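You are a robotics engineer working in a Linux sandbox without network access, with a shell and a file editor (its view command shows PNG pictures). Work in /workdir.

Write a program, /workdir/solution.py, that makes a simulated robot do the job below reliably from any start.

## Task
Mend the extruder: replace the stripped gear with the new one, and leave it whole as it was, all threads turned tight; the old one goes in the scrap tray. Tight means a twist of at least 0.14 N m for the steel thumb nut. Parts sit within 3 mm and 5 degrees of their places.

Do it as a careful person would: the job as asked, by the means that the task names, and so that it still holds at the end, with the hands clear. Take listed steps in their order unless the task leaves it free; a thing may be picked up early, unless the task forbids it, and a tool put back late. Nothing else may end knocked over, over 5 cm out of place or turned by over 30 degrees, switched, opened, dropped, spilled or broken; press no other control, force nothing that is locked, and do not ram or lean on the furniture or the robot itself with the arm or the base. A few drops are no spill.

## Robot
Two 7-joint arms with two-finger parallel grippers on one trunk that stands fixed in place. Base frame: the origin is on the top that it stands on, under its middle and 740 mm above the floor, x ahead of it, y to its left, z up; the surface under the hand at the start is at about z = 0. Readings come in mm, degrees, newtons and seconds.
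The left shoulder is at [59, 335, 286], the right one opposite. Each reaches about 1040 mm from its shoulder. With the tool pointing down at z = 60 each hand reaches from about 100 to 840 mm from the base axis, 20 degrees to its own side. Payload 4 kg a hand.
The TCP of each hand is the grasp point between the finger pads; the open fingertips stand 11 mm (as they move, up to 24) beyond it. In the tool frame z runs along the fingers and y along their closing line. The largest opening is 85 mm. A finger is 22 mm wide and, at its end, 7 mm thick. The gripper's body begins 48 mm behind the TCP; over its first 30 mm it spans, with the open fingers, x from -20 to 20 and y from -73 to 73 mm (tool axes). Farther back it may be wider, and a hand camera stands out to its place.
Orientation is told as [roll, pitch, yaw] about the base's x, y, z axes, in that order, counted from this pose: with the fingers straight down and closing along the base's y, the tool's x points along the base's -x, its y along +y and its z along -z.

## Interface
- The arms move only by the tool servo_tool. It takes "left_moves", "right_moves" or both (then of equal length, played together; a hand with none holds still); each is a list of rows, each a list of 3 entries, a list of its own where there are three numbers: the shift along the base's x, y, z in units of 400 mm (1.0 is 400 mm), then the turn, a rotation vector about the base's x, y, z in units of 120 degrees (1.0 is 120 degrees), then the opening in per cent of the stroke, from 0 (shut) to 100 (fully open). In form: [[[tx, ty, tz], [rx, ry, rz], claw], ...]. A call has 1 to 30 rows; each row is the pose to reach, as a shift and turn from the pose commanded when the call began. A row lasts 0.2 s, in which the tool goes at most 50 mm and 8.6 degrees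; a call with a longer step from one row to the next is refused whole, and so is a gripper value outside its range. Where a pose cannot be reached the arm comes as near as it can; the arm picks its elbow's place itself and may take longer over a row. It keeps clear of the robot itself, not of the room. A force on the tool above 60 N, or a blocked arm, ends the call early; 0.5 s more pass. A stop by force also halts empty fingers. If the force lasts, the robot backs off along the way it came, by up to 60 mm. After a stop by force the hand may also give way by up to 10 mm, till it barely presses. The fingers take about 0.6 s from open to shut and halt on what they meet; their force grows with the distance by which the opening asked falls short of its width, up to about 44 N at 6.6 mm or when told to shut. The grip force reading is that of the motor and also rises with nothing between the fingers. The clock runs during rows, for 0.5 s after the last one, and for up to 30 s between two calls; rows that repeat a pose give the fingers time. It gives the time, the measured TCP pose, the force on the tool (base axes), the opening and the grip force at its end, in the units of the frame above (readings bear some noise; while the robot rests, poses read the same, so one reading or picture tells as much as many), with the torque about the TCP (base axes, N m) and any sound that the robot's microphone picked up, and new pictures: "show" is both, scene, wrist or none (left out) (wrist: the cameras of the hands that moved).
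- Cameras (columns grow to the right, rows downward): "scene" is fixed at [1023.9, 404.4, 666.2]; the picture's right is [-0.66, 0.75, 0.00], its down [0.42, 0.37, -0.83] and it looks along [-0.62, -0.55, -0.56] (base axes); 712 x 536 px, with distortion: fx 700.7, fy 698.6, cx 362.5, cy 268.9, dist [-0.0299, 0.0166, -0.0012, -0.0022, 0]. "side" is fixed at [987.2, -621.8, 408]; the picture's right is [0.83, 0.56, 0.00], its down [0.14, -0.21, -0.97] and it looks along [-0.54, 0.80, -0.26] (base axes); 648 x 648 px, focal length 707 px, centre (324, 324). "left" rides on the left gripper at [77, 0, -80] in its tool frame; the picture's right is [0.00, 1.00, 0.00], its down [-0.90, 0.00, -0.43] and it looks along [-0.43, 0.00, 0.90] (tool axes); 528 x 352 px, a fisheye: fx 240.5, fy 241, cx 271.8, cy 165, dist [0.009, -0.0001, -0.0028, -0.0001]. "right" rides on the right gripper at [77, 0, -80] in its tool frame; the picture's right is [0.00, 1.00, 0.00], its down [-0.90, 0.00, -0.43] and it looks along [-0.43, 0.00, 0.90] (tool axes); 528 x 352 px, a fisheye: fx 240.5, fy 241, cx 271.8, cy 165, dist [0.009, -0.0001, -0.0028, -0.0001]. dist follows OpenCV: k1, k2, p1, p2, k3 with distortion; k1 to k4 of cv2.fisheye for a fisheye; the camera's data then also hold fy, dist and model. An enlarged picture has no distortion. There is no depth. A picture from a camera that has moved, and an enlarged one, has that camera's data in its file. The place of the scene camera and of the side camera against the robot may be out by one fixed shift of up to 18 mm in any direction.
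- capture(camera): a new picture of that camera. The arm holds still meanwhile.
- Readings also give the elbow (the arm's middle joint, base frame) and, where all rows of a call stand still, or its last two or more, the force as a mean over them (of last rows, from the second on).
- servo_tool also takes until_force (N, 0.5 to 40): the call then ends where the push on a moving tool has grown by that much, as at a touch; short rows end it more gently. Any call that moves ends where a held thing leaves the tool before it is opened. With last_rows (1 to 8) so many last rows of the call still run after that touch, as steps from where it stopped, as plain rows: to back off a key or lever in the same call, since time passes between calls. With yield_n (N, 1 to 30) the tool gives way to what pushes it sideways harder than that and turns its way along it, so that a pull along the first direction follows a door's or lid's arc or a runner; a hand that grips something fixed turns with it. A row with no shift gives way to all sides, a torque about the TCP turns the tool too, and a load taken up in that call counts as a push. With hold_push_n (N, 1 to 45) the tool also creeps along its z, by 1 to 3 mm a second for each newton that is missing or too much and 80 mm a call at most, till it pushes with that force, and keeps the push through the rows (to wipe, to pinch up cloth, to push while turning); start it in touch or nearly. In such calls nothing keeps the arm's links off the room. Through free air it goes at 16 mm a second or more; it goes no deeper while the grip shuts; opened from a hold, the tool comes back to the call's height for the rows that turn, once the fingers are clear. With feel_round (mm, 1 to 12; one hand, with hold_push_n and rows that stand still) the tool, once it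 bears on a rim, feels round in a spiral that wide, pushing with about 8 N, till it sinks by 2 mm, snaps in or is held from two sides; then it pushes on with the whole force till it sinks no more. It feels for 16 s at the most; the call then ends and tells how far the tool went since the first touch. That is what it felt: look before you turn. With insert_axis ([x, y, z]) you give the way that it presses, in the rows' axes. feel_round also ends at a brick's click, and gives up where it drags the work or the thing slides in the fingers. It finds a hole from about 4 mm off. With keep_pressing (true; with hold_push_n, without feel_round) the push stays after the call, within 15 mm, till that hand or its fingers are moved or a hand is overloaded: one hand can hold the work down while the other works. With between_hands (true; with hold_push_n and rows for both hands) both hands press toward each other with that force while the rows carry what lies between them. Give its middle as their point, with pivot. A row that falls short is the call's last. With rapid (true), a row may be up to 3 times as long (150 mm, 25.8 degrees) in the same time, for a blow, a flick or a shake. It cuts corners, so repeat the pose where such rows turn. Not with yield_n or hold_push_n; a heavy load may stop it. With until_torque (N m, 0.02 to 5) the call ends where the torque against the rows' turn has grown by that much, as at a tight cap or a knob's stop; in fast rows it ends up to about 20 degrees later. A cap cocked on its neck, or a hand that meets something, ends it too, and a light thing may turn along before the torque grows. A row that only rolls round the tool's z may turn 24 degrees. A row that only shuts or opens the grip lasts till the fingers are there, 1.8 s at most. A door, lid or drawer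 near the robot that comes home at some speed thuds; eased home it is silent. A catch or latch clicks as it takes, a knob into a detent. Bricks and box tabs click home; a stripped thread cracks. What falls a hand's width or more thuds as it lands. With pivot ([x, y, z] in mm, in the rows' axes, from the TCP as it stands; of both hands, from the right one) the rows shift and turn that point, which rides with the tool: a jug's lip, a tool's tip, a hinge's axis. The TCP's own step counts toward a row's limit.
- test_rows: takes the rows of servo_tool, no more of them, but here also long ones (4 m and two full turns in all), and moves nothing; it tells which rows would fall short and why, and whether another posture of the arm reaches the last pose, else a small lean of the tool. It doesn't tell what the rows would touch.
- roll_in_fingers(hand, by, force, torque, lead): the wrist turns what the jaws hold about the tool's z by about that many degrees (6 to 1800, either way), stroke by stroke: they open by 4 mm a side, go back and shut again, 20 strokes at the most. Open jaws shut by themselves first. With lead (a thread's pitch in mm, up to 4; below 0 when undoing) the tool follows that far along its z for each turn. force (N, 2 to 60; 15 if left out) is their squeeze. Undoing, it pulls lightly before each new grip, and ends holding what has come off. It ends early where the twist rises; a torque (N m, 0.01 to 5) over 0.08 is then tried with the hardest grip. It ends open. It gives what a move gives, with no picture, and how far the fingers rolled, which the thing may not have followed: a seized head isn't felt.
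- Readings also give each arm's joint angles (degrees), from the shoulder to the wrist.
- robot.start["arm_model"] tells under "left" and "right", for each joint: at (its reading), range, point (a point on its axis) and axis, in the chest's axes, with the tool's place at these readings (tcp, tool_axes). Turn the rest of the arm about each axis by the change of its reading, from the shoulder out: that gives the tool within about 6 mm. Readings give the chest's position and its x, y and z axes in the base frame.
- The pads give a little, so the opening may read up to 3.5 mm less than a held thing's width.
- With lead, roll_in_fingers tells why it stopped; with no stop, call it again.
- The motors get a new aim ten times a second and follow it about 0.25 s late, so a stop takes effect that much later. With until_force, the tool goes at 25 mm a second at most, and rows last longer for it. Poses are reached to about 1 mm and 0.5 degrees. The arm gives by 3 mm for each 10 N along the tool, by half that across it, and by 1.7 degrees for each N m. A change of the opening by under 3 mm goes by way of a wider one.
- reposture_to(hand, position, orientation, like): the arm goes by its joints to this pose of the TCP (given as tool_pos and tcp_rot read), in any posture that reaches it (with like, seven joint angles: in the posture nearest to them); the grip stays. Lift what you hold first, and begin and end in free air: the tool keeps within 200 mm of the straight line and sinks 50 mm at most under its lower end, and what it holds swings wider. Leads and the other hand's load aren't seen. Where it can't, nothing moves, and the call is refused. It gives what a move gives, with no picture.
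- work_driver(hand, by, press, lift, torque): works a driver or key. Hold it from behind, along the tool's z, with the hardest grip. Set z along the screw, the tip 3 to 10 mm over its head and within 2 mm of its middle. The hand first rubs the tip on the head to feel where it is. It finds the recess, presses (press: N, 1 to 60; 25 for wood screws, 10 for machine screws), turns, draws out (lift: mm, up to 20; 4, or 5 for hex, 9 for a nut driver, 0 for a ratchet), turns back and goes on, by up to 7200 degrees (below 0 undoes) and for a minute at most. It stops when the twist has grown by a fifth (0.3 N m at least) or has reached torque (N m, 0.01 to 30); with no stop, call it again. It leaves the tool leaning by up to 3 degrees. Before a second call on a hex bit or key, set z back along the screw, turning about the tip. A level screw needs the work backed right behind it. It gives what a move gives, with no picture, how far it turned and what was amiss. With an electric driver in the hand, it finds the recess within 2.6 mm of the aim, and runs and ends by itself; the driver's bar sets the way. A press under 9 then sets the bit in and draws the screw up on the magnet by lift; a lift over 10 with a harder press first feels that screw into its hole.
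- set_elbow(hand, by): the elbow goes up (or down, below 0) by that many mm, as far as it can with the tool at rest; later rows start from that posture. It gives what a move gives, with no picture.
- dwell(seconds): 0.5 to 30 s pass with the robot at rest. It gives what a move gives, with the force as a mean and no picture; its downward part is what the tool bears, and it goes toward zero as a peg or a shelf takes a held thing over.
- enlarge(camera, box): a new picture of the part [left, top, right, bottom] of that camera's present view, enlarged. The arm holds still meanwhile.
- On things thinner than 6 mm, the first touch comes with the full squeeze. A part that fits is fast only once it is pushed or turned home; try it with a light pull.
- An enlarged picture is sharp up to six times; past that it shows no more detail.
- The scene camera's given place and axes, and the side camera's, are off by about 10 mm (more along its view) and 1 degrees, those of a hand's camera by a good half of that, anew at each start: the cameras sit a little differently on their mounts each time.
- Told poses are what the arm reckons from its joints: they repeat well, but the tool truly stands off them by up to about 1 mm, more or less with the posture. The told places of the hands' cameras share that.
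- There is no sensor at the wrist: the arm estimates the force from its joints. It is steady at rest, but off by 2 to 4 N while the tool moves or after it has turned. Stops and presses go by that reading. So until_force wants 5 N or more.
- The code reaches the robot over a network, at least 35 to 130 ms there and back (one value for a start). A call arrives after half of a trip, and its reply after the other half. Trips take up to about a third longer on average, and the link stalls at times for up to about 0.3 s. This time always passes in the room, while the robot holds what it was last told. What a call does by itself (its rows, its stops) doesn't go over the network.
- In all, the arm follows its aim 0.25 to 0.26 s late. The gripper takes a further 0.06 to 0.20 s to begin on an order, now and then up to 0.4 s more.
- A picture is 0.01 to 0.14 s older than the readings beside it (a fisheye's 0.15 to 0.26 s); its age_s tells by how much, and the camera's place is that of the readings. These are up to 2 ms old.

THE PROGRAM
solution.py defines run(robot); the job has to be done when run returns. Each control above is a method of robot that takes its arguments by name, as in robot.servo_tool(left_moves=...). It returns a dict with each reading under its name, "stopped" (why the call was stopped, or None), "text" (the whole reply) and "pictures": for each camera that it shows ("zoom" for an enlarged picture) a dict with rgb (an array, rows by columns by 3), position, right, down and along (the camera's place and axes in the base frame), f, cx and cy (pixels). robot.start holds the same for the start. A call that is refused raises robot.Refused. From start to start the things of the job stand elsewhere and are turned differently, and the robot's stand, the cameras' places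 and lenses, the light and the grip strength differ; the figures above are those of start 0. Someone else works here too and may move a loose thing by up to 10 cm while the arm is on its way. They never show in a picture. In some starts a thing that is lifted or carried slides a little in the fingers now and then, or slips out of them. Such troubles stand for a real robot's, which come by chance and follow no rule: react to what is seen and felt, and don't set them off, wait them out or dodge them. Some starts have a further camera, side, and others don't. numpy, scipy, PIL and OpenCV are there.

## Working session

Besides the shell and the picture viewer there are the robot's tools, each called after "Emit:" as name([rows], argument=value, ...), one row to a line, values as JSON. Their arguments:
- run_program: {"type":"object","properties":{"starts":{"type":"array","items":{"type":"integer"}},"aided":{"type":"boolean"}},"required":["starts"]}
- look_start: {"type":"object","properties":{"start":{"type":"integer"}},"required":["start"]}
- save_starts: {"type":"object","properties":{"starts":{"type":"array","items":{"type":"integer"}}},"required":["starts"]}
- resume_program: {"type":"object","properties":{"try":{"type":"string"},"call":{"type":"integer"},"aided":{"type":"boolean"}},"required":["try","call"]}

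Start 0 reads:
t: 0.0
left_tool_pos: [418.5, 190.8, 291.0]
left_tcp_rot: [0.0, 0.0, -0.1]
left_force: [0.0, 0.0, 0.0]
left_torque: [0.0, 0.0, 0.0]
left_opening: 85.1
left_grip_force: 0.2
left_joint angles: [-8.1, 15.1, -37.3, 95.3, 9.5, 72.7, 149.1]
left_elbow: [164.2, 352.0, 693.1]
right_tool_pos: [409.2, -209.9, 371.5]
right_tcp_rot: [0.0, -0.1, 0.0]
right_force: [0.0, 0.0, 0.0]
right_torque: [0.0, 0.0, 0.0]
right_opening: 85.1
right_grip_force: 0.0
right_joint angles: [-33.4, 20.1, -73.7, 84.9, 19.4, 89.2, 140.4]
right_elbow: [170.1, -414.8, 683.2]
chest position: [0.2, -0.1, 285.6]
chest axes: [[1.0, -0.0004, 0.0], [0.0004, 1.0, 0.0], [0.0, 0.0, 1.0]]
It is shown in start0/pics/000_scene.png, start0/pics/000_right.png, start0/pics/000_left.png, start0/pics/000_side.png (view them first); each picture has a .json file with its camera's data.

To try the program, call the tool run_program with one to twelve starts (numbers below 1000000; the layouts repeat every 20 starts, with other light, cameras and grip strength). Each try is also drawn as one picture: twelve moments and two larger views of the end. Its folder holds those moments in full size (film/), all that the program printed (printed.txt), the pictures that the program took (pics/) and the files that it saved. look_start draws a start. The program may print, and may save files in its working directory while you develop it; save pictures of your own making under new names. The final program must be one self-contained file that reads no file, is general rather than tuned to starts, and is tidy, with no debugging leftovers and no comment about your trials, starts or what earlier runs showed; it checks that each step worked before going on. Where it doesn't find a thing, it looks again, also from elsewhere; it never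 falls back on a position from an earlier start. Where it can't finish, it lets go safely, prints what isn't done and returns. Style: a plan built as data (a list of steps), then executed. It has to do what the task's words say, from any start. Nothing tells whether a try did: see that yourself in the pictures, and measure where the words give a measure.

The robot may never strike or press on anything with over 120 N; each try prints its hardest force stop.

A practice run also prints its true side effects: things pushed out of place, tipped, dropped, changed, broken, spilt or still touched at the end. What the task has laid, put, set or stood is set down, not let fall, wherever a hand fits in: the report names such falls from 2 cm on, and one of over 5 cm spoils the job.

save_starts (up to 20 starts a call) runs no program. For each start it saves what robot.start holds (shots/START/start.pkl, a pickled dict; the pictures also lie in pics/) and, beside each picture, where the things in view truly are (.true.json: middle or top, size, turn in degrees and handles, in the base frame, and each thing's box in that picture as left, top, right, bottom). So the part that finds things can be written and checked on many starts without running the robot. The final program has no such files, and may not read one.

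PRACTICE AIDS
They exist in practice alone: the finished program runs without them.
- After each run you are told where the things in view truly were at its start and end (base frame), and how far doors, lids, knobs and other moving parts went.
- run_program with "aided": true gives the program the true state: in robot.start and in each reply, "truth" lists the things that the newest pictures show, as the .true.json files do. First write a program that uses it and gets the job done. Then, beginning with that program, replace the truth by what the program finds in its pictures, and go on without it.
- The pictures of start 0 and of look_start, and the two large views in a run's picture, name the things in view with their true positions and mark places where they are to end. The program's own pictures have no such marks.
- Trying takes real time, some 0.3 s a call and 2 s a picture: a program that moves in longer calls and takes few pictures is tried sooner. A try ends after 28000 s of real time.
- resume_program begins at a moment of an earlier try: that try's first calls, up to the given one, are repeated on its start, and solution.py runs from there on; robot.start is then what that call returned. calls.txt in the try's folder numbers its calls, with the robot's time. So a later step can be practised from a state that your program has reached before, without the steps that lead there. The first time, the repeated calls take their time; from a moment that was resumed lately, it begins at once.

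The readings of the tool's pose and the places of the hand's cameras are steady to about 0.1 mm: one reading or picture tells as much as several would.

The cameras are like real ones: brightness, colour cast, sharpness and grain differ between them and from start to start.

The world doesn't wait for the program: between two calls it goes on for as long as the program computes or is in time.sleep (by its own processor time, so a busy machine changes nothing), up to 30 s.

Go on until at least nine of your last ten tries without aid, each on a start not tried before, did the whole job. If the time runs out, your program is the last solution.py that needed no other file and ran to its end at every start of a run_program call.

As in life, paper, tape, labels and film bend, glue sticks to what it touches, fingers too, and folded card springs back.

```bash
cd /workdir; ls -laR . | head -50; cat start0/pics/*.json; nproc; free -g; python3 -c "import cv2, scipy, numpy; print(cv2.__version__, scipy.__version__, numpy.__version__)"
```

```text
.:
total 16
drwxr-xr-x  4 agent agent 4096 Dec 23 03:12 .
drwxr-xr-x 22 root  root  4096 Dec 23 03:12 ..
drwxr-xr-x  2 agent agent 4096 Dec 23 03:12 pics
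drwxr-xr-x  3 agent agent 4096 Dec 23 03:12 start0

./pics:
total 8
drwxr-xr-x 2 agent agent 4096 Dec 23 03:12 .
drwxr-xr-x 4 agent agent 4096 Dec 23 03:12 ..

./start0:
total 12
drwxr-xr-x 3 agent agent 4096 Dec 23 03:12 .
drwxr-xr-x 4 agent agent 4096 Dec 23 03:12 ..
drwxr-xr-x 2 agent agent 4096 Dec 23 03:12 pics

./start0/pics:
total 1744
drwxr-xr-x 2 agent agent   4096 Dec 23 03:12 .
drwxr-xr-x 3 agent agent   4096 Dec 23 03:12 ..
-rw-r--r-- 1 agent agent    271 Jan  1  1970 000_left.json
-rw-r--r-- 1 agent agent 266815 Jan  1  1970 000_left.png
-rw-r--r-- 1 agent agent    272 Jan  1  1970 000_right.json
-rw-r--r-- 1 agent agent 299475 Jan  1  1970 000_right.png
-rw-r--r-- 1 agent agent    274 Jan  1  1970 000_scene.json
-rw-r--r-- 1 agent agent 532084 Jan  1  1970 000_scene.png
-rw-r--r-- 1 agent agent    194 Jan  1  1970 000_side.json
-rw-r--r-- 1 agent agent 652336 Jan  1  1970 000_side.png
{"position": [341.7, 190.9, 371.1], "right": [0.0032, 1.0, -0.0001], "down": [0.9027, -0.0029, 0.4304], "along": [0.4304, -0.0015, -0.9027], "f": 240.5, "cx": 271.8, "cy": 165.0, "fy": 241.0, "dist": [0.009, -0.0001, -0.0028, -0.0001], "model": "fisheye", "age_s": 0.187}{"position": [332.2, -210.1, 451.7], "right": [0.0018, 1.0, -0.0006], "down": [0.9021, -0.0014, 0.4315], "along": [0.4315, -0.0013, -0.9021], "f": 240.5, "cx": 271.8, "cy": 165.0, "fy": 241.0, "dist": [0.009, -0.0001, -0.0028, -0.0001], "model": "fisheye", "age_s": 0.247}{"position": [1023.9, 404.4, 666.2], "right": [-0.6615, 0.7499, 0.0], "down": [0.4217, 0.372, -0.8269], "along": [-0.6201, -0.547, -0.5624], "f": 700.7, "cx": 362.5, "cy": 268.9, "fy": 698.6, "dist": [-0.0299, 0.0166, -0.0012, -0.0022, 0], "model": "radial", "age_s": 0.087}{"position": [987.2, -621.8, 408.0], "right": [0.8306, 0.5568, 0.0], "down":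 [0.143, -0.2133, -0.9665], "along": [-0.5381, 0.8028, -0.2568], "f": 707.3, "cx": 324.0, "cy": 324.0, "age_s": 0.057}2
               total        used        free      shared  buff/cache   available
Mem:               3           0           3           0           0           3
Swap:              0           0           0
4.12.0 1.16.1 2.3.5
```

View /workdir/start0/pics/000_scene.png

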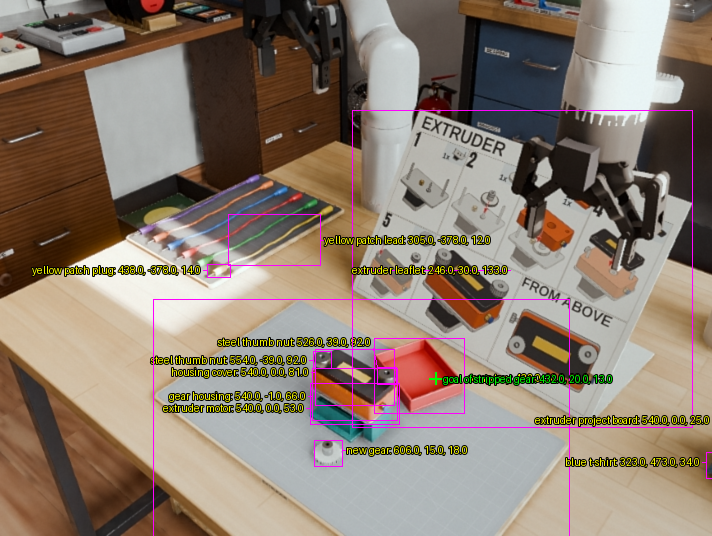

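View /workdir/start0/pics/000_right.png

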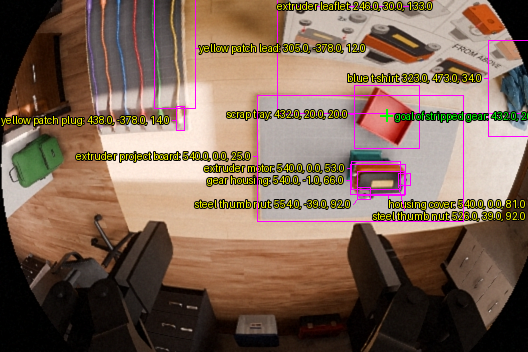

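View /workdir/start0/pics/000_left.png

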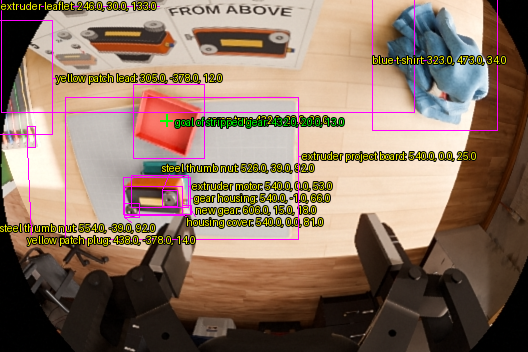

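View /workdir/start0/pics/000_side.png

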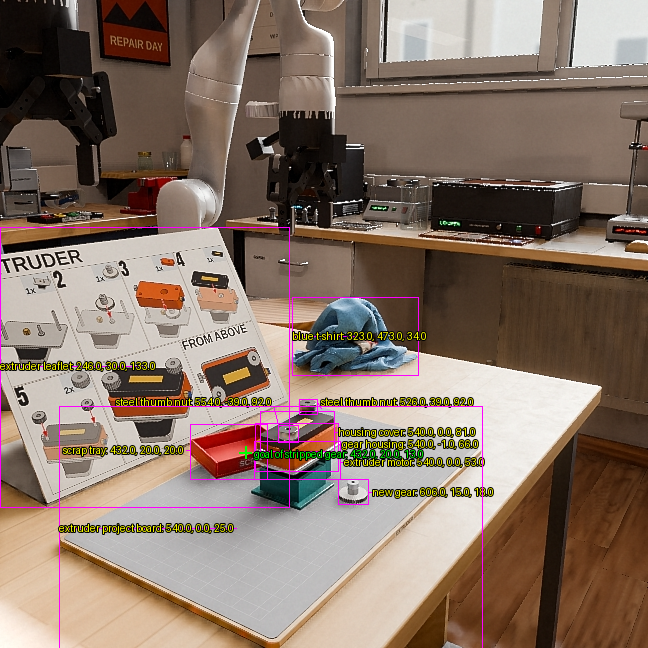

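Emit:
save_starts(starts=[0,1,2,3,4,5,6,7,8,9,10,11,12,13,14,15,16,17,18,19])

```text
shots/0: start.pkl, pics/000_scene.true.json, pics/000_right.true.json, pics/000_left.true.json, pics/000_side.true.json
shots/1: start.pkl, pics/000_scene.true.json, pics/000_right.true.json, pics/000_left.true.json, pics/000_side.true.json
shots/2: start.pkl, pics/000_scene.true.json, pics/000_right.true.json, pics/000_left.true.json, pics/000_side.true.json
shots/3: start.pkl, pics/000_scene.true.json, pics/000_right.true.json, pics/000_left.true.json, pics/000_side.true.json
shots/4: start.pkl, pics/000_scene.true.json, pics/000_right.true.json, pics/000_left.true.json, pics/000_side.true.json
shots/5: start.pkl, pics/000_scene.true.json, pics/000_right.true.json, pics/000_left.true.json, pics/000_side.true.json
shots/6: start.pkl, pics/000_scene.true.json, pics/000_right.true.json, pics/000_left.true.json, pics/000_side.true.json
shots/7: start.pkl, pics/000_scene.true.json, pics/000_right.true.json, pics/000_left.true.json, pics/000_side.true.json
shots/8: start.pkl, pics/000_scene.true.json, pics/000_right.true.json, pics/000_left.true.json, pics/000_side.true.json
shots/9: start.pkl, pics/000_scene.true.json, pics/000_right.true.json, pics/000_left.true.json, pics/000_side.true.json
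shots/10: start.pkl, pics/000_scene.true.json, pics/000_right.true.json, pics/000_left.true.json, pics/000_side.true.json
shots/11: start.pkl, pics/000_scene.true.json, pics/000_right.true.json, pics/000_left.true.json, pics/000_side.true.json
shots/12: start.pkl, pics/000_scene.true.json, pics/000_right.true.json, pics/000_left.true.json, pics/000_side.true.json
shots/13: start.pkl, pics/000_scene.true.json, pics/000_right.true.json, pics/000_left.true.json, pics/000_side.true.json
shots/14: start.pkl, pics/000_scene.true.json, pics/000_right.true.json, pics/000_left.true.json, pics/000_side.true.json
shots/15: start.pkl, pics/000_scene.true.json, pics/000_right.true.json, pics/000_left.true.json, pics/000_side.true.json
shots/16: start.pkl, pics/000_scene.true.json, pics/000_right.true.json, pics/000_left.true.json, pics/000_side.true.json
shots/17: start.pkl, pics/000_scene.true.json, pics/000_right.true.json, pics/000_left.true.json, pics/000_side.true.json
shots/18: start.pkl, pics/000_scene.true.json, pics/000_right.true.json, pics/000_left.true.json, pics/000_side.true.json
shots/19: start.pkl, pics/000_scene.true.json, pics/000_right.true.json, pics/000_left.true.json, pics/000_side.true.json
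```

```bash
cd /workdir; ls -R shots/0; python3 -m json.tool shots/0/pics/000_scene.true.json | tr -d ' \n' | sed 's/},{/},\n{/g'; echo; python3 -c "
import pickle
s=pickle.load(open('shots/0/start.pkl','rb'))
for k,v in s.items():
    if k=='pictures':
        for c,p in v.items(): print(c,{a:(b if a!='rgb' else b.shape) for a,b in p.items()})
    else: print(k,':',v)
"
```

```text
shots/0:
pics
start.pkl

shots/0/pics:
000_left.json
000_left.png
000_left.true.json
000_right.json
000_right.png
000_right.true.json
000_scene.json
000_scene.png
000_scene.true.json
000_side.json
000_side.png
000_side.true.json
{"time_s":0.0,"things":[{"name":"newgear","centre":[606.0,15.0,18.0],"size":[34.0,34.0,18.0],"yaw":-72.0,"tilt":0,"foot_top_z":[9.0,28.0],"box":[314,440,342,466]},
{"name":"gearhousing","centre":[540.0,-1.0,66.0],"size":[116.0,52.0,22.0],"yaw":90.0,"tilt":0,"foot_top_z":[55.0,77.0],"box":[312,368,397,420]},
{"name":"housingcover","centre":[540.0,0.0,81.0],"size":[94.0,42.0,9.0],"yaw":90.0,"tilt":0,"foot_top_z":[77.0,86.0],"box":[315,349,394,405]},
{"name":"steelthumbnut","centre":[554.0,-39.0,92.0],"size":[22.0,22.0,13.0],"yaw":90.0,"tilt":0,"foot_top_z":[86.0,99.0],"box":[313,351,331,368]},
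{"name":"steelthumbnut","centre":[526.0,39.0,92.0],"size":[22.0,22.0,13.0],"yaw":90.0,"tilt":0,"foot_top_z":[86.0,99.0],"box":[377,367,396,384]},
{"name":"scraptray","top":[432.0,20.0,13.0],"size":[92.0,72.0],"yaw":66.0},
{"name":"extruderleaflet","centre":[246.0,30.0,133.0],"size":[420.0,193.0,265.0],"yaw":86.0,"tilt":0,"foot_top_z":[0.0,265.0],"box":[352,110,692,427]},
{"name":"scraptray","centre":[432.0,20.0,20.0],"size":[100.0,80.0,22.0],"yaw":66.0,"tilt":0,"foot_top_z":[9.0,31.0],"box":[374,338,464,413]},
{"name":"extrudermotor","centre":[540.0,0.0,53.0],"size":[98.0,58.0,80.0],"yaw":90.0,"tilt":0,"foot_top_z":[13.0,93.0],"box":[310,383,399,424]},
{"name":"extruderprojectboard","centre":[540.0,0.0,25.0],"size":[460.0,280.0,50.0],"yaw":90.0,"tilt":0,"foot_top_z":[0.0,51.0],"box":[153,299,569,544]},
{"name":"bluet-shirt","centre":[323.0,473.0,34.0],"corners":[[299.0,371.0,2.0],[426.0,549.0,6.0],[343.0,581.0,13.0],[214.0,484.0,9.0]],"top_z":120.0,"own_corners":[[324.0,542.0,2.0],[323.0,486.0,1.0],[230.0,445.0,1.0],[405.0,532.0,5.0]],"lies_open":0.21,"neck":[318.0,382.0,2.0],"box":[706,452,725,478]},
{"name":"yellowpatchplug","centre":[438.0,-378.0,14.0],"size":[11.0,11.0,46.0],"yaw":90.0,"tilt":90,"foot_top_z":[8.0,21.0],"box":[207,264,230,277]},
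{"name":"yellowpatchlead","centre":[305.0,-378.0,12.0],"corners":[[193.0,-378.0,15.0],[417.0,-378.0,15.0],[417.0,-378.0,15.0],[193.0,-378.0,15.0]],"top_z":15.0,"box":[228,214,320,265]}]}
stopped : None
text : t: 0.0
left_tool_pos: [418.5, 190.8, 291.0]
left_tcp_rot: [0.0, 0.0, -0.1]
left_force: [0.0, 0.0, 0.0]
left_torque: [0.0, 0.0, 0.0]
left_opening: 85.1
left_grip_force: 0.2
left_joint angles: [-8.1, 15.1, -37.3, 95.3, 9.5, 72.7, 149.1]
left_elbow: [164.2, 352.0, 693.1]
right_tool_pos: [409.2, -209.9, 371.5]
right_tcp_rot: [0.0, -0.1, 0.0]
right_force: [0.0, 0.0, 0.0]
right_torque: [0.0, 0.0, 0.0]
right_opening: 85.1
right_grip_force: 0.0
right_joint angles: [-33.4, 20.1, -73.7, 84.9, 19.4, 89.2, 140.4]
right_elbow: [170.1, -414.8, 683.2]
chest position: [0.2, -0.1, 285.6]
chest axes: [[1.0, -0.0004, 0.0], [0.0004, 1.0, 0.0], [0.0, 0.0, 1.0]]
t : 0.0
left_tool_pos : [418.5, 190.8, 291.0]
left_tcp_rot : [0.0, 0.0, -0.1]
left_force : [0.0, 0.0, 0.0]
left_torque : [0.0, 0.0, 0.0]
left_opening : 85.1
left_grip_force : 0.2
left_joint angles : [-8.1, 15.1, -37.3, 95.3, 9.5, 72.7, 149.1]
left_elbow : [164.2, 352.0, 693.1]
right_tool_pos : [409.2, -209.9, 371.5]
right_tcp_rot : [0.0, -0.1, 0.0]
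right_force : [0.0, 0.0, 0.0]
right_torque : [0.0, 0.0, 0.0]
right_opening : 85.1
right_grip_force : 0.0
right_joint angles : [-33.4, 20.1, -73.7, 84.9, 19.4, 89.2, 140.4]
right_elbow : [170.1, -414.8, 683.2]
chest position : [0.2, -0.1, 285.6]
chest axes : [[1.0, -0.0004, 0.0], [0.0004, 1.0, 0.0], [0.0, 0.0, 1.0]]
scene {'position': array([1023.9,  404.4,  666.2]), 'right': array([-0.6615,  0.7499,  0.    ]), 'down': array([ 0.4217,  0.372 , -0.8269]), 'along': array([-0.6201, -0.547 , -0.5624]), 'f': 700.7, 'cx': 362.5, 'cy': 268.9, 'fy': 698.6, 'dist': array([-0.0299,  0.0166, -0.0012, -0.0022,  0.    ]), 'model': 'radial', 'age_s': 0.087, 'rgb': (536, 712, 3)}
right {'position': array([ 332.2, -210.1,  451.7]), 'right': array([ 1.8e-03,  1.0e+00, -6.0e-04]), 'down': array([ 0.9021, -0.0014,  0.4315]), 'along': array([ 0.4315, -0.0013, -0.9021]), 'f': 240.5, 'cx': 271.8, 'cy': 165.0, 'fy': 241.0, 'dist': array([ 0.009 , -0.0001, -0.0028, -0.0001]), 'model': 'fisheye', 'age_s': 0.247, 'rgb': (352, 528, 3)}
left {'position': array([341.7, 190.9, 371.1]), 'right': array([ 3.2e-03,  1.0e+00, -1.0e-04]), 'down': array([ 0.9027, -0.0029,  0.4304]), 'along': array([ 0.4304, -0.0015, -0.9027]), 'f': 240.5, 'cx': 271.8, 'cy': 165.0, 'fy': 241.0, 'dist': array([ 0.009 , -0.0001, -0.0028, -0.0001]), 'model': 'fisheye', 'age_s': 0.187, 'rgb': (352, 528, 3)}
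side {'position': array([ 987.2, -621.8,  408. ]), 'right': array([0.8306, 0.5568, 0.    ]), 'down': array([ 0.143 , -0.2133, -0.9665]), 'along': array([-0.5381,  0.8028, -0.2568]), 'f': 707.3, 'cx': 324.0, 'cy': 324.0, 'age_s': 0.057, 'rgb': (648, 648, 3)}
arm_model : {'left': {'at': [-8.13, 15.15, -37.27, 95.32, 9.54, 72.75, 149.06], 'range': [[-175.0, 175.0], [-126.0, 126.0], [-175.0, 175.0], [2.0, 145.0], [-175.0, 175.0], [-117.0, 117.0], [-175.0, 175.0]], 'point': [[60.0, 330.0, -128.3], [59.2, 335.3, 0.0], [112.8, 349.4, 203.1], [164.2, 351.6, 407.2], [331.8, 243.5, 346.4], [418.4, 191.2, 315.0], [418.3, 191.0, 147.5]], 'axis': [[0.0, 0.0, -1.0], [-0.1413, 0.99, 0.0], [0.2587, 0.0369, 0.9653], [0.4662, 0.8704, -0.1583], [0.8184, -0.4923, -0.2965], [0.5154, 0.8569, 0.0], [0.0, 0.0, -1.0]], 'slides': [False, False, False, False, False, False, False], 'tcp': [418.3, 191.0, 5.5], 'tool_axes': [[-1.0, 0.0015, 0.0], [0.0015, 1.0, 0.0], [0.0, 0.0, -1.0]]}, 'right': {'at': [-33.39, 20.13, -73.75, 84.92, 19.37, 89.22, 140.37], 'range': [[-175.0, 175.0], [-126.0, 126.0], [-175.0, 175.0], [2.0, 145.0], [-175.0, 175.0], [-117.0, 117.0], [-175.0, 175.0]], 'point': [[60.0, -330.0, -128.3], [57.0, -334.5, 0.0], [114.0, -379.7, 197.6], [170.7, -414.9, 397.2], [327.4, -277.3, 396.6], [408.9, -209.6, 395.3], [409.0, -209.6, 227.8]], 'axis': [[0.0, 0.0, 1.0], [0.5503, 0.835, 0.0], [-0.2874, 0.1894, -0.9389], [-0.5986, 0.7297, 0.3305], [-0.7702, -0.6376, 0.0128], [-0.6377, 0.7703, -0.0012], [-0.0014, 0.0004, 1.0]], 'slides': [False, False, False, False, False, False, False], 'tcp': [409.2, -209.6, 85.8], 'tool_axes': [[-1.0, 0.0001, -0.0014], [0.0001, 1.0, -0.0004], [0.0014, -0.0004, -1.0]]}}
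```

```bash
cd /workdir; cat > lst.py <<'E'
import json,glob,pickle,sys
for s in range(20):
    th={}
    for c in ['scene','left','right','side']:
        try: d=json.load(open(f'shots/{s}/pics/000_{c}.true.json'))
        except: continue
        for t in d['things']:
            th[(t['name'],str(t.get('centre',t.get('top'))))]=t
    st=pickle.load(open(f'shots/{s}/start.pkl','rb'))
    print('---',s,st['left_tool_pos'],st['right_tool_pos'],st['pictures']['scene']['position'],st['chest position'], list(st['pictures']))
    for k,t in sorted(th.items()):
        if 'top' in t: continue
        print('  ',t['name'],t.get('centre'),t.get('size'),t.get('yaw'),t.get('foot_top_z'))
E
python3 lst.py
```

```text
--- 0 [418.5, 190.8, 291.0] [409.2, -209.9, 371.5] [1023.9  404.4  666.2] [0.2, -0.1, 285.6] ['scene', 'right', 'left', 'side']
   blue t-shirt [323.0, 473.0, 34.0] None None None
   extruder leaflet [246.0, 30.0, 133.0] [420.0, 193.0, 265.0] 86.0 [0.0, 265.0]
   extruder motor [540.0, 0.0, 53.0] [98.0, 58.0, 80.0] 90.0 [13.0, 93.0]
   extruder project board [540.0, 0.0, 25.0] [460.0, 280.0, 50.0] 90.0 [0.0, 51.0]
   gear housing [540.0, -1.0, 66.0] [116.0, 52.0, 22.0] 90.0 [55.0, 77.0]
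   housing cover [540.0, 0.0, 81.0] [94.0, 42.0, 9.0] 90.0 [77.0, 86.0]
   new gear [606.0, 15.0, 18.0] [34.0, 34.0, 18.0] -72.0 [9.0, 28.0]
   scrap tray [432.0, 20.0, 20.0] [100.0, 80.0, 22.0] 66.0 [9.0, 31.0]
   steel thumb nut [526.0, 39.0, 92.0] [22.0, 22.0, 13.0] 90.0 [86.0, 99.0]
   steel thumb nut [554.0, -39.0, 92.0] [22.0, 22.0, 13.0] 90.0 [86.0, 99.0]
   yellow patch lead [305.0, -378.0, 12.0] None None None
   yellow patch plug [438.0, -378.0, 14.0] [11.0, 11.0, 46.0] 90.0 [8.0, 21.0]
--- 1 [445.7, 114.0, 315.8] [476.6, -261.4, 276.2] [956.7 423.4 705.9] [-0.1, -0.1, 285.7] ['scene', 'right', 'left', 'side']
   blue t-shirt [373.0, 423.0, 34.0] None None None
   extruder leaflet [301.0, -55.0, 133.0] [420.0, 193.0, 265.0] 91.0 [0.0, 265.0]
   extruder motor [590.0, -50.0, 53.0] [98.0, 58.0, 80.0] 90.0 [13.0, 93.0]
   extruder project board [590.0, -50.0, 25.0] [460.0, 280.0, 50.0] 90.0 [0.0, 51.0]
   gear housing [590.0, -51.0, 66.0] [116.0, 52.0, 22.0] 90.0 [55.0, 77.0]
   housing cover [590.0, -50.0, 81.0] [94.0, 42.0, 9.0] 90.0 [77.0, 86.0]
   new gear [667.0, -77.0, 18.0] [34.0, 34.0, 18.0] -143.0 [9.0, 28.0]
   patch lead board [355.0, -528.0, 5.0] [235.0, 330.0, 9.0] 90.0 [0.0, 9.0]
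   scrap tray [515.0, 115.0, 20.0] [100.0, 80.0, 22.0] 90.0 [9.0, 31.0]
   steel thumb nut [576.0, -11.0, 92.0] [22.0, 22.0, 13.0] 90.0 [86.0, 99.0]
   steel thumb nut [604.0, -89.0, 92.0] [22.0, 22.0, 13.0] 90.0 [86.0, 99.0]
   yellow patch lead [355.0, -428.0, 12.0] None None None
   yellow patch plug [222.0, -428.0, 14.0] [11.0, 11.0, 46.0] 90.0 [8.0, 21.0]
   yellow patch plug [488.0, -428.0, 14.0] [11.0, 11.0, 46.0] 90.0 [8.0, 21.0]
--- 2 [478.9, 258.1, 288.5] [437.3, -141.7, 272.5] [1150.5  438.8  597.2] [-0.1, 0.1, 285.9] ['scene', 'right', 'left', 'side']
   blue t-shirt [373.0, 523.0, 34.0] None None None
   extruder leaflet [300.0, 13.0, 133.0] [420.0, 193.0, 265.0] 80.0 [0.0, 265.0]
   extruder motor [590.0, 50.0, 53.0] [98.0, 58.0, 80.0] 90.0 [13.0, 93.0]
   extruder project board [590.0, 50.0, 25.0] [460.0, 280.0, 50.0] 90.0 [0.0, 51.0]
   gear housing [590.0, 49.0, 66.0] [116.0, 52.0, 22.0] 90.0 [55.0, 77.0]
   housing cover [590.0, 50.0, 81.0] [94.0, 42.0, 9.0] 90.0 [77.0, 86.0]
   new gear [553.0, -64.0, 18.0] [34.0, 34.0, 18.0] -76.0 [9.0, 28.0]
   patch lead board [355.0, -428.0, 5.0] [235.0, 330.0, 9.0] 90.0 [0.0, 9.0]
   scrap tray [515.0, 215.0, 20.0] [100.0, 80.0, 22.0] 90.0 [9.0, 31.0]
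   steel thumb nut [576.0, 89.0, 92.0] [22.0, 22.0, 13.0] 90.0 [86.0, 99.0]
   steel thumb nut [604.0, 11.0, 92.0] [22.0, 22.0, 13.0] 90.0 [86.0, 99.0]
   yellow patch lead [355.0, -328.0, 12.0] None None None
   yellow patch plug [222.0, -328.0, 14.0] [11.0, 11.0, 46.0] 90.0 [8.0, 21.0]
   yellow patch plug [488.0, -328.0, 14.0] [11.0, 11.0, 46.0] 90.0 [8.0, 21.0]
--- 3 [423.0, 180.0, 329.7] [426.5, -172.3, 269.2] [1016.7  466.5  750.3] [-0.1, -0.0, 285.9] ['scene', 'right', 'left', 'side']
   extruder leaflet [262.0, 21.0, 133.0] [420.0, 193.0, 265.0] 88.0 [0.0, 265.0]
   extruder motor [540.0, 50.0, 53.0] [98.0, 58.0, 80.0] 90.0 [13.0, 93.0]
   extruder project board [540.0, 50.0, 25.0] [460.0, 280.0, 50.0] 90.0 [0.0, 51.0]
   gear housing [540.0, 49.0, 66.0] [116.0, 52.0, 22.0] 90.0 [55.0, 77.0]
   housing cover [540.0, 50.0, 81.0] [94.0, 42.0, 9.0] 90.0 [77.0, 86.0]
   new gear [697.0, -70.0, 14.0] [34.0, 34.0, 18.0] 88.0 [0.0, 27.0]
   patch lead board [305.0, -428.0, 5.0] [235.0, 330.0, 9.0] 90.0 [0.0, 9.0]
   scrap tray [515.0, 185.0, 20.0] [100.0, 80.0, 22.0] 104.0 [9.0, 31.0]
   steel thumb nut [526.0, 89.0, 92.0] [22.0, 22.0, 13.0] 90.0 [86.0, 99.0]
   steel thumb nut [554.0, 11.0, 92.0] [22.0, 22.0, 13.0] 90.0 [86.0, 99.0]
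   yellow patch lead [305.0, -328.0, 12.0] None None None
   yellow patch plug [172.0, -328.0, 14.0] [11.0, 11.0, 46.0] 90.0 [8.0, 21.0]
   yellow patch plug [438.0, -328.0, 14.0] [11.0, 11.0, 46.0] 90.0 [8.0, 21.0]
--- 4 [489.0, 237.7, 302.2] [429.2, -165.1, 343.7] [899.7 536.7 707.5] [-0.1, -0.0, 285.8] ['scene', 'right', 'left', 'side']
   blue t-shirt [323.0, 473.0, 34.0] None None None
   extruder leaflet [264.0, -6.0, 133.0] [420.0, 193.0, 265.0] 88.0 [0.0, 265.0]
   extruder motor [540.0, 0.0, 53.0] [98.0, 58.0, 80.0] 90.0 [13.0, 93.0]
   extruder project board [540.0, 0.0, 25.0] [460.0, 280.0, 50.0] 90.0 [0.0, 51.0]
   gear housing [540.0, -1.0, 66.0] [116.0, 52.0, 22.0] 90.0 [55.0, 77.0]
   housing cover [540.0, 0.0, 81.0] [94.0, 42.0, 9.0] 90.0 [77.0, 86.0]
   new gear [607.0, -147.0, 18.0] [34.0, 34.0, 18.0] 99.0 [9.0, 28.0]
   scrap tray [524.0, 126.0, 20.0] [100.0, 80.0, 22.0] -157.0 [9.0, 31.0]
   steel thumb nut [526.0, 39.0, 92.0] [22.0, 22.0, 13.0] 90.0 [86.0, 99.0]
   steel thumb nut [554.0, -39.0, 92.0] [22.0, 22.0, 13.0] 90.0 [86.0, 99.0]
   yellow patch lead [305.0, -378.0, 12.0] None None None
   yellow patch plug [438.0, -378.0, 14.0] [11.0, 11.0, 46.0] 90.0 [8.0, 21.0]
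--- 5 [428.2, 168.1, 302.1] [429.2, -165.4, 276.8] [1044.2  855.7  791.2] [0.0, -0.2, 285.8] ['scene', 'right', 'left', 'side']
   blue t-shirt [323.0, 473.0, 34.0] None None None
   extruder leaflet [256.0, 20.0, 133.0] [420.0, 193.0, 265.0] 84.0 [0.0, 265.0]
   extruder motor [540.0, 0.0, 53.0] [98.0, 58.0, 80.0] 90.0 [13.0, 93.0]
   extruder project board [540.0, 0.0, 25.0] [460.0, 280.0, 50.0] 90.0 [0.0, 51.0]
   gear housing [540.0, -1.0, 66.0] [116.0, 52.0, 22.0] 90.0 [55.0, 77.0]
   housing cover [540.0, 0.0, 81.0] [94.0, 42.0, 9.0] 90.0 [77.0, 86.0]
   new gear [471.0, 6.0, 18.0] [34.0, 34.0, 18.0] -167.0 [9.0, 28.0]
   patch lead board [305.0, -478.0, 5.0] [235.0, 330.0, 9.0] 90.0 [0.0, 9.0]
   scrap tray [658.0, -44.0, 20.0] [100.0, 80.0, 22.0] -61.0 [9.0, 31.0]
   steel thumb nut [526.0, 39.0, 92.0] [22.0, 22.0, 13.0] 90.0 [86.0, 99.0]
   steel thumb nut [554.0, -39.0, 92.0] [22.0, 22.0, 13.0] 90.0 [86.0, 99.0]
   yellow patch lead [305.0, -378.0, 12.0] None None None
   yellow patch plug [172.0, -378.0, 14.0] [11.0, 11.0, 46.0] 90.0 [8.0, 21.0]
   yellow patch plug [438.0, -378.0, 14.0] [11.0, 11.0, 46.0] 90.0 [8.0, 21.0]
--- 6 [447.1, 108.5, 316.8] [419.4, -187.8, 283.5] [1204.   702.   897.5] [0.1, -0.1, 285.9] ['scene', 'right', 'left', 'side']
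   blue t-shirt [373.0, 423.0, 34.0] None None None
   extruder leaflet [302.0, -56.0, 133.0] [420.0, 193.0, 265.0] 88.0 [0.0, 265.0]
   extruder motor [590.0, -50.0, 53.0] [98.0, 58.0, 80.0] 90.0 [13.0, 93.0]
   extruder project board [590.0, -50.0, 25.0] [460.0, 280.0, 50.0] 90.0 [0.0, 51.0]
   gear housing [590.0, -51.0, 66.0] [116.0, 52.0, 22.0] 90.0 [55.0, 77.0]
   housing cover [590.0, -50.0, 81.0] [94.0, 42.0, 9.0] 90.0 [77.0, 86.0]
   new gear [701.0, -129.0, 18.0] [34.0, 34.0, 18.0] 16.0 [9.0, 28.0]
   patch lead board [355.0, -528.0, 5.0] [235.0, 330.0, 9.0] 90.0 [0.0, 9.0]
   scrap tray [515.0, 115.0, 20.0] [100.0, 80.0, 22.0] 90.0 [9.0, 31.0]
   steel thumb nut [576.0, -11.0, 92.0] [22.0, 22.0, 13.0] 90.0 [86.0, 99.0]
   steel thumb nut [604.0, -89.0, 92.0] [22.0, 22.0, 13.0] 90.0 [86.0, 99.0]
   yellow patch lead [355.0, -428.0, 12.0] None None None
   yellow patch plug [222.0, -428.0, 14.0] [11.0, 11.0, 46.0] 90.0 [8.0, 21.0]
   yellow patch plug [488.0, -428.0, 14.0] [11.0, 11.0, 46.0] 90.0 [8.0, 21.0]
--- 7 [424.0, 179.1, 309.0] [416.8, -194.5, 362.9] [1104.5 -429.4  740.5] [0.0, -0.1, 285.7] ['scene', 'right', 'left', 'side']
   blue t-shirt [373.0, 523.0, 34.0] None None None
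   extruder leaflet [294.0, 26.0, 133.0] [420.0, 193.0, 265.0] 99.0 [0.0, 265.0]
   extruder motor [590.0, 50.0, 53.0] [98.0, 58.0, 80.0] 90.0 [13.0, 93.0]
   extruder project board [590.0, 50.0, 25.0] [460.0, 280.0, 50.0] 90.0 [0.0, 51.0]
   gear housing [590.0, 49.0, 66.0] [116.0, 52.0, 22.0] 90.0 [55.0, 77.0]
   housing cover [590.0, 50.0, 81.0] [94.0, 42.0, 9.0] 90.0 [77.0, 86.0]
   new gear [719.0, -56.0, 18.0] [34.0, 34.0, 18.0] -149.0 [9.0, 28.0]
   patch lead board [355.0, -428.0, 5.0] [235.0, 330.0, 9.0] 90.0 [0.0, 9.0]
   steel thumb nut [576.0, 89.0, 92.0] [22.0, 22.0, 13.0] 90.0 [86.0, 99.0]
   steel thumb nut [604.0, 11.0, 92.0] [22.0, 22.0, 13.0] 90.0 [86.0, 99.0]
   yellow patch lead [355.0, -328.0, 12.0] None None None
   yellow patch plug [222.0, -328.0, 14.0] [11.0, 11.0, 46.0] 90.0 [8.0, 21.0]
   yellow patch plug [488.0, -328.0, 14.0] [11.0, 11.0, 46.0] 90.0 [8.0, 21.0]
--- 8 [430.4, 160.9, 368.2] [481.2, -252.5, 274.5] [950.5 382.3 662.1] [0.1, 0.0, 285.7] ['scene', 'right', 'left', 'side']
   extruder leaflet [243.0, -38.0, 133.0] [420.0, 193.0, 265.0] 87.0 [0.0, 265.0]
   extruder motor [540.0, 0.0, 53.0] [98.0, 58.0, 80.0] 90.0 [13.0, 93.0]
   extruder project board [540.0, 0.0, 25.0] [460.0, 280.0, 50.0] 90.0 [0.0, 51.0]
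   gear housing [540.0, -1.0, 66.0] [116.0, 52.0, 22.0] 90.0 [55.0, 77.0]
   housing cover [540.0, 0.0, 81.0] [94.0, 42.0, 9.0] 90.0 [77.0, 86.0]
   new gear [529.0, -154.0, 18.0] [34.0, 34.0, 18.0] -58.0 [9.0, 28.0]
   patch lead board [305.0, -478.0, 5.0] [235.0, 330.0, 9.0] 90.0 [0.0, 9.0]
   scrap tray [516.0, 114.0, 20.0] [100.0, 80.0, 22.0] 90.0 [9.0, 31.0]
   steel thumb nut [526.0, 39.0, 92.0] [22.0, 22.0, 13.0] 90.0 [86.0, 99.0]
   steel thumb nut [554.0, -39.0, 92.0] [22.0, 22.0, 13.0] 90.0 [86.0, 99.0]
   yellow patch lead [305.0, -378.0, 12.0] None None None
   yellow patch plug [172.0, -378.0, 14.0] [11.0, 11.0, 46.0] 90.0 [8.0, 21.0]
   yellow patch plug [438.0, -378.0, 14.0] [11.0, 11.0, 46.0] 90.0 [8.0, 21.0]
--- 9 [429.3, 164.1, 329.6] [494.5, -225.2, 279.7] [1027.5 -662.7  990.2] [0.1, -0.0, 285.7] ['scene', 'right', 'left', 'side']
   blue t-shirt [323.0, 473.0, 34.0] None None None
   extruder leaflet [256.0, 17.0, 133.0] [420.0, 193.0, 265.0] 92.0 [0.0, 265.0]
   extruder motor [540.0, 0.0, 53.0] [98.0, 58.0, 80.0] 90.0 [13.0, 93.0]
   extruder project board [540.0, 0.0, 25.0] [460.0, 280.0, 50.0] 90.0 [0.0, 51.0]
   gear housing [540.0, -1.0, 66.0] [116.0, 52.0, 22.0] 90.0 [55.0, 77.0]
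   housing cover [540.0, 0.0, 81.0] [94.0, 42.0, 9.0] 90.0 [77.0, 86.0]
   new gear [532.0, -142.0, 18.0] [34.0, 34.0, 18.0] -136.0 [9.0, 28.0]
   patch lead board [305.0, -478.0, 5.0] [235.0, 330.0, 9.0] 90.0 [0.0, 9.0]
   scrap tray [442.0, -29.0, 20.0] [100.0, 80.0, 22.0] -174.0 [9.0, 31.0]
   steel thumb nut [526.0, 39.0, 92.0] [22.0, 22.0, 13.0] 90.0 [86.0, 99.0]
   steel thumb nut [554.0, -39.0, 92.0] [22.0, 22.0, 13.0] 90.0 [86.0, 99.0]
   yellow patch lead [305.0, -378.0, 12.0] None None None
   yellow patch plug [172.0, -378.0, 14.0] [11.0, 11.0, 46.0] 90.0 [8.0, 21.0]
   yellow patch plug [438.0, -378.0, 14.0] [11.0, 11.0, 46.0] 90.0 [8.0, 21.0]
--- 10 [451.1, 86.4, 273.1] [372.4, -269.4, 347.0] [957.5 495.5 656.1] [-0.0, 0.1, 285.7] ['scene', 'right', 'left', 'side']
   blue t-shirt [373.0, 373.0, 34.0] None None None
   extruder leaflet [302.0, -94.0, 133.0] [420.0, 193.0, 265.0] 83.0 [0.0, 265.0]
   extruder motor [590.0, -100.0, 53.0] [98.0, 58.0, 80.0] 90.0 [13.0, 93.0]
   extruder project board [590.0, -100.0, 25.0] [460.0, 280.0, 50.0] 90.0 [0.0, 51.0]
   gear housing [590.0, -101.0, 66.0] [116.0, 52.0, 22.0] 90.0 [55.0, 77.0]
   housing cover [590.0, -100.0, 81.0] [94.0, 42.0, 9.0] 90.0 [77.0, 86.0]
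   new gear [725.0, -226.0, 18.0] [34.0, 34.0, 18.0] -166.0 [9.0, 28.0]
   scrap tray [534.0, 22.0, 20.0] [100.0, 80.0, 22.0] -77.0 [9.0, 31.0]
   steel thumb nut [576.0, -61.0, 92.0] [22.0, 22.0, 13.0] 90.0 [86.0, 99.0]
   steel thumb nut [604.0, -139.0, 92.0] [22.0, 22.0, 13.0] 90.0 [86.0, 99.0]
   yellow patch lead [355.0, -478.0, 12.0] None None None
   yellow patch plug [222.0, -478.0, 14.0] [11.0, 11.0, 46.0] 90.0 [8.0, 21.0]
   yellow patch plug [488.0, -478.0, 14.0] [11.0, 11.0, 46.0] 90.0 [8.0, 21.0]
--- 11 [431.9, 158.8, 351.6] [422.9, -181.1, 359.1] [1006.1  753.8  883.9] [0.1, 0.0, 285.8] ['scene', 'right', 'left', 'side']
   extruder leaflet [243.0, 20.0, 133.0] [420.0, 193.0, 265.0] 98.0 [0.0, 265.0]
   extruder motor [540.0, 0.0, 53.0] [98.0, 58.0, 80.0] 90.0 [13.0, 93.0]
   extruder project board [540.0, 0.0, 25.0] [460.0, 280.0, 50.0] 90.0 [0.0, 51.0]
   gear housing [540.0, -1.0, 66.0] [116.0, 52.0, 22.0] 90.0 [55.0, 77.0]
   housing cover [540.0, 0.0, 81.0] [94.0, 42.0, 9.0] 90.0 [77.0, 86.0]
   new gear [558.0, -87.0, 18.0] [34.0, 34.0, 18.0] 1.0 [9.0, 28.0]
   scrap tray [513.0, 134.0, 20.0] [100.0, 80.0, 22.0] 35.0 [9.0, 31.0]
   steel thumb nut [526.0, 39.0, 92.0] [22.0, 22.0, 13.0] 90.0 [86.0, 99.0]
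   steel thumb nut [554.0, -39.0, 92.0] [22.0, 22.0, 13.0] 90.0 [86.0, 99.0]
   yellow patch lead [305.0, -378.0, 12.0] None None None
   yellow patch plug [438.0, -378.0, 14.0] [11.0, 11.0, 46.0] 90.0 [8.0, 21.0]
--- 12 [419.0, 189.6, 355.8] [422.7, -181.6, 367.0] [ 966.4 -408.8  804.1] [-0.0, -0.1, 285.8] ['scene', 'right', 'left', 'side']
   blue t-shirt [373.0, 423.0, 34.0] None None None
   extruder leaflet [296.0, -74.0, 133.0] [420.0, 193.0, 265.0] 86.0 [0.0, 265.0]
   extruder motor [590.0, -50.0, 53.0] [98.0, 58.0, 80.0] 90.0 [13.0, 93.0]
   extruder project board [590.0, -50.0, 25.0] [460.0, 280.0, 50.0] 90.0 [0.0, 51.0]
   gear housing [590.0, -51.0, 66.0] [116.0, 52.0, 22.0] 90.0 [55.0, 77.0]
   housing cover [590.0, -50.0, 81.0] [94.0, 42.0, 9.0] 90.0 [77.0, 86.0]
   new gear [654.0, -76.0, 18.0] [34.0, 34.0, 18.0] 78.0 [9.0, 28.0]
   scrap tray [532.0, 78.0, 20.0] [100.0, 80.0, 22.0] -27.0 [9.0, 31.0]
   steel thumb nut [576.0, -11.0, 92.0] [22.0, 22.0, 13.0] 90.0 [86.0, 99.0]
   steel thumb nut [604.0, -89.0, 92.0] [22.0, 22.0, 13.0] 90.0 [86.0, 99.0]
   yellow patch lead [355.0, -428.0, 12.0] None None None
   yellow patch plug [488.0, -428.0, 14.0] [11.0, 11.0, 46.0] 90.0 [8.0, 21.0]
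--- 13 [356.7, 117.7, 360.5] [473.3, -266.7, 282.1] [866.  573.9 619. ] [-0.0, -0.1, 285.7] ['scene', 'right', 'left', 'side']
   extruder leaflet [194.0, -25.0, 133.0] [420.0, 193.0, 265.0] 87.0 [0.0, 265.0]
   extruder motor [490.0, -50.0, 53.0] [98.0, 58.0, 80.0] 90.0 [13.0, 93.0]
   extruder project board [490.0, -50.0, 25.0] [460.0, 280.0, 50.0] 90.0 [0.0, 51.0]
   gear housing [490.0, -51.0, 66.0] [116.0, 52.0, 22.0] 90.0 [55.0, 77.0]
   housing cover [490.0, -50.0, 81.0] [94.0, 42.0, 9.0] 90.0 [77.0, 86.0]
   new gear [670.0, -131.0, 9.0] [34.0, 34.0, 18.0] 46.0 [0.0, 19.0]
   patch lead board [255.0, -528.0, 5.0] [235.0, 330.0, 9.0] 90.0 [0.0, 9.0]
   scrap tray [415.0, 115.0, 20.0] [100.0, 80.0, 22.0] 90.0 [9.0, 31.0]
   steel thumb nut [476.0, -11.0, 92.0] [22.0, 22.0, 13.0] 90.0 [86.0, 99.0]
   steel thumb nut [504.0, -89.0, 92.0] [22.0, 22.0, 13.0] 90.0 [86.0, 99.0]
   yellow patch lead [255.0, -428.0, 12.0] None None None
   yellow patch plug [388.0, -428.0, 14.0] [11.0, 11.0, 46.0] 90.0 [8.0, 21.0]
--- 14 [354.7, 125.4, 376.0] [496.8, -220.2, 282.3] [ 970.6  553.9 1004.9] [0.2, -0.0, 285.7] ['scene', 'right', 'left', 'side']
   extruder leaflet [216.0, -25.0, 133.0] [420.0, 193.0, 265.0] 88.0 [0.0, 265.0]
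   extruder motor [490.0, -50.0, 53.0] [98.0, 58.0, 80.0] 90.0 [13.0, 93.0]
   extruder project board [490.0, -50.0, 25.0] [460.0, 280.0, 50.0] 90.0 [0.0, 51.0]
   gear housing [490.0, -51.0, 66.0] [116.0, 52.0, 22.0] 90.0 [55.0, 77.0]
   housing cover [490.0, -50.0, 81.0] [94.0, 42.0, 9.0] 90.0 [77.0, 86.0]
   new gear [519.0, -138.0, 18.0] [34.0, 34.0, 18.0] 175.0 [9.0, 28.0]
   scrap tray [415.0, 115.0, 20.0] [100.0, 80.0, 22.0] 90.0 [9.0, 31.0]
   steel thumb nut [476.0, -11.0, 92.0] [22.0, 22.0, 13.0] 90.0 [86.0, 99.0]
   steel thumb nut [504.0, -89.0, 92.0] [22.0, 22.0, 13.0] 90.0 [86.0, 99.0]
   yellow patch lead [255.0, -428.0, 12.0] None None None
   yellow patch plug [388.0, -428.0, 14.0] [11.0, 11.0, 46.0] 90.0 [8.0, 21.0]
--- 15 [404.4, 218.9, 363.7] [420.7, -185.7, 376.2] [966.3 594.6 659.1] [-0.0, 0.0, 285.9] ['scene', 'right', 'left', 'side']
   blue t-shirt [373.0, 523.0, 34.0] None None None
   extruder leaflet [306.0, 9.0, 133.0] [420.0, 193.0, 265.0] 96.0 [0.0, 265.0]
   extruder motor [590.0, 50.0, 53.0] [98.0, 58.0, 80.0] 90.0 [13.0, 93.0]
   extruder project board [590.0, 50.0, 25.0] [460.0, 280.0, 50.0] 90.0 [0.0, 51.0]
   gear housing [590.0, 49.0, 66.0] [116.0, 52.0, 22.0] 90.0 [55.0, 77.0]
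   housing cover [590.0, 50.0, 81.0] [94.0, 42.0, 9.0] 90.0 [77.0, 86.0]
   new gear [690.0, -142.0, 18.0] [34.0, 34.0, 18.0] 147.0 [9.0, 28.0]
   patch lead board [355.0, -428.0, 5.0] [235.0, 330.0, 9.0] 90.0 [0.0, 9.0]
   scrap tray [596.0, 187.0, 20.0] [100.0, 80.0, 22.0] -124.0 [9.0, 31.0]
   steel thumb nut [576.0, 89.0, 92.0] [22.0, 22.0, 13.0] 90.0 [86.0, 99.0]
   steel thumb nut [604.0, 11.0, 92.0] [22.0, 22.0, 13.0] 90.0 [86.0, 99.0]
   yellow patch lead [355.0, -328.0, 12.0] None None None
   yellow patch plug [222.0, -328.0, 14.0] [11.0, 11.0, 46.0] 90.0 [8.0, 21.0]
   yellow patch plug [488.0, -328.0, 14.0] [11.0, 11.0, 46.0] 90.0 [8.0, 21.0]
--- 16 [454.0, 73.1, 377.4] [457.4, -294.3, 344.2] [ 883.6 -675.2 1097.1] [0.0, -0.1, 285.9] ['scene', 'right', 'left', 'side']
   blue t-shirt [323.0, 323.0, 34.0] None None None
   extruder leaflet [266.0, -169.0, 133.0] [420.0, 193.0, 265.0] 92.0 [0.0, 265.0]
   extruder motor [540.0, -150.0, 53.0] [98.0, 58.0, 80.0] 90.0 [13.0, 93.0]
   extruder project board [540.0, -150.0, 25.0] [460.0, 280.0, 50.0] 90.0 [0.0, 51.0]
   gear housing [540.0, -151.0, 66.0] [116.0, 52.0, 22.0] 90.0 [55.0, 77.0]
   housing cover [540.0, -150.0, 81.0] [94.0, 42.0, 9.0] 90.0 [77.0, 86.0]
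   new gear [540.0, -25.0, 18.0] [34.0, 34.0, 18.0] 93.0 [9.0, 28.0]
   scrap tray [435.0, -146.0, 20.0] [100.0, 80.0, 22.0] -76.0 [9.0, 31.0]
   steel thumb nut [526.0, -111.0, 92.0] [22.0, 22.0, 13.0] 90.0 [86.0, 99.0]
   steel thumb nut [554.0, -189.0, 92.0] [22.0, 22.0, 13.0] 90.0 [86.0, 99.0]
   yellow patch lead [305.0, -528.0, 12.0] None None None
   yellow patch plug [438.0, -528.0, 14.0] [11.0, 11.0, 46.0] 90.0 [8.0, 21.0]
--- 17 [427.2, 170.6, 277.4] [497.6, -218.6, 269.9] [886.4 406.7 775.8] [-0.1, 0.0, 285.7] ['scene', 'right', 'left', 'side']
   blue t-shirt [273.0, 423.0, 34.0] None None None
   extruder leaflet [209.0, -51.0, 133.0] [420.0, 193.0, 265.0] 97.0 [0.0, 265.0]
   extruder motor [490.0, -50.0, 53.0] [98.0, 58.0, 80.0] 90.0 [13.0, 93.0]
   extruder project board [490.0, -50.0, 25.0] [460.0, 280.0, 50.0] 90.0 [0.0, 51.0]
   gear housing [490.0, -51.0, 66.0] [116.0, 52.0, 22.0] 90.0 [55.0, 77.0]
   housing cover [490.0, -50.0, 81.0] [94.0, 42.0, 9.0] 90.0 [77.0, 86.0]
   new gear [643.0, -241.0, 14.0] [34.0, 34.0, 18.0] -144.0 [-2.0, 31.0]
   scrap tray [415.0, 115.0, 20.0] [100.0, 80.0, 22.0] 90.0 [9.0, 31.0]
   steel thumb nut [476.0, -11.0, 92.0] [22.0, 22.0, 13.0] 90.0 [86.0, 99.0]
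   steel thumb nut [504.0, -89.0, 92.0] [22.0, 22.0, 13.0] 90.0 [86.0, 99.0]
   yellow patch lead [255.0, -428.0, 12.0] None None None
   yellow patch plug [388.0, -428.0, 14.0] [11.0, 11.0, 46.0] 90.0 [8.0, 21.0]
--- 18 [360.9, 106.2, 359.3] [499.4, -215.6, 291.9] [1070.6  449.   632. ] [0.1, 0.0, 285.8] ['scene', 'right', 'left', 'side']
   extruder leaflet [296.0, -58.0, 133.0] [420.0, 193.0, 265.0] 82.0 [0.0, 265.0]
   extruder motor [590.0, -50.0, 53.0] [98.0, 58.0, 80.0] 90.0 [13.0, 93.0]
   extruder project board [590.0, -50.0, 25.0] [460.0, 280.0, 50.0] 90.0 [0.0, 51.0]
   gear housing [590.0, -51.0, 66.0] [116.0, 52.0, 22.0] 90.0 [55.0, 77.0]
   housing cover [590.0, -50.0, 81.0] [94.0, 42.0, 9.0] 90.0 [77.0, 86.0]
   new gear [689.0, -32.0, 18.0] [34.0, 34.0, 18.0] -1.0 [9.0, 28.0]
   patch lead board [355.0, -528.0, 5.0] [235.0, 330.0, 9.0] 90.0 [0.0, 9.0]
   scrap tray [569.0, 86.0, 20.0] [100.0, 80.0, 22.0] 8.0 [9.0, 31.0]
   steel thumb nut [576.0, -11.0, 92.0] [22.0, 22.0, 13.0] 90.0 [86.0, 99.0]
   steel thumb nut [604.0, -89.0, 92.0] [22.0, 22.0, 13.0] 90.0 [86.0, 99.0]
   yellow patch lead [355.0, -428.0, 12.0] None None None
   yellow patch plug [222.0, -428.0, 14.0] [11.0, 11.0, 46.0] 90.0 [8.0, 21.0]
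   yellow patch plug [488.0, -428.0, 14.0] [11.0, 11.0, 46.0] 90.0 [8.0, 21.0]
--- 19 [428.4, 166.1, 308.3] [437.2, -141.7, 355.4] [ 979.3 -318.3  795. ] [-0.1, 0.2, 285.7] ['scene', 'right', 'left', 'side']
   blue t-shirt [323.0, 473.0, 34.0] None None None
   extruder leaflet [263.0, -9.0, 133.0] [420.0, 193.0, 265.0] 93.0 [0.0, 265.0]
   extruder motor [540.0, 0.0, 53.0] [98.0, 58.0, 80.0] 90.0 [13.0, 93.0]
   extruder project board [540.0, 0.0, 25.0] [460.0, 280.0, 50.0] 90.0 [0.0, 51.0]
   gear housing [540.0, -1.0, 66.0] [116.0, 52.0, 22.0] 90.0 [55.0, 77.0]
   housing cover [540.0, 0.0, 81.0] [94.0, 42.0, 9.0] 90.0 [77.0, 86.0]
   new gear [645.0, -192.0, 18.0] [34.0, 34.0, 18.0] -89.0 [9.0, 28.0]
   scrap tray [465.0, 165.0, 20.0] [100.0, 80.0, 22.0] 90.0 [9.0, 31.0]
   steel thumb nut [526.0, 39.0, 92.0] [22.0, 22.0, 13.0] 90.0 [86.0, 99.0]
   steel thumb nut [554.0, -39.0, 92.0] [22.0, 22.0, 13.0] 90.0 [86.0, 99.0]
   yellow patch lead [305.0, -378.0, 12.0] None None None
   yellow patch plug [438.0, -378.0, 14.0] [11.0, 11.0, 46.0] 90.0 [8.0, 21.0]
```

```bash
cd /workdir; python3 -c "
from PIL import Image
for k in range(2):
  W=Image.new('RGB',(712*3,536*3))
  for i in range(9):
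    W.paste(Image.open(f'shots/{k*9+i+1}/pics/000_scene.png'),(712*(i%3),536*(i//3)))
  W.save(f'/tmp/m{k}.png')
"
```

```text
(no output)
```

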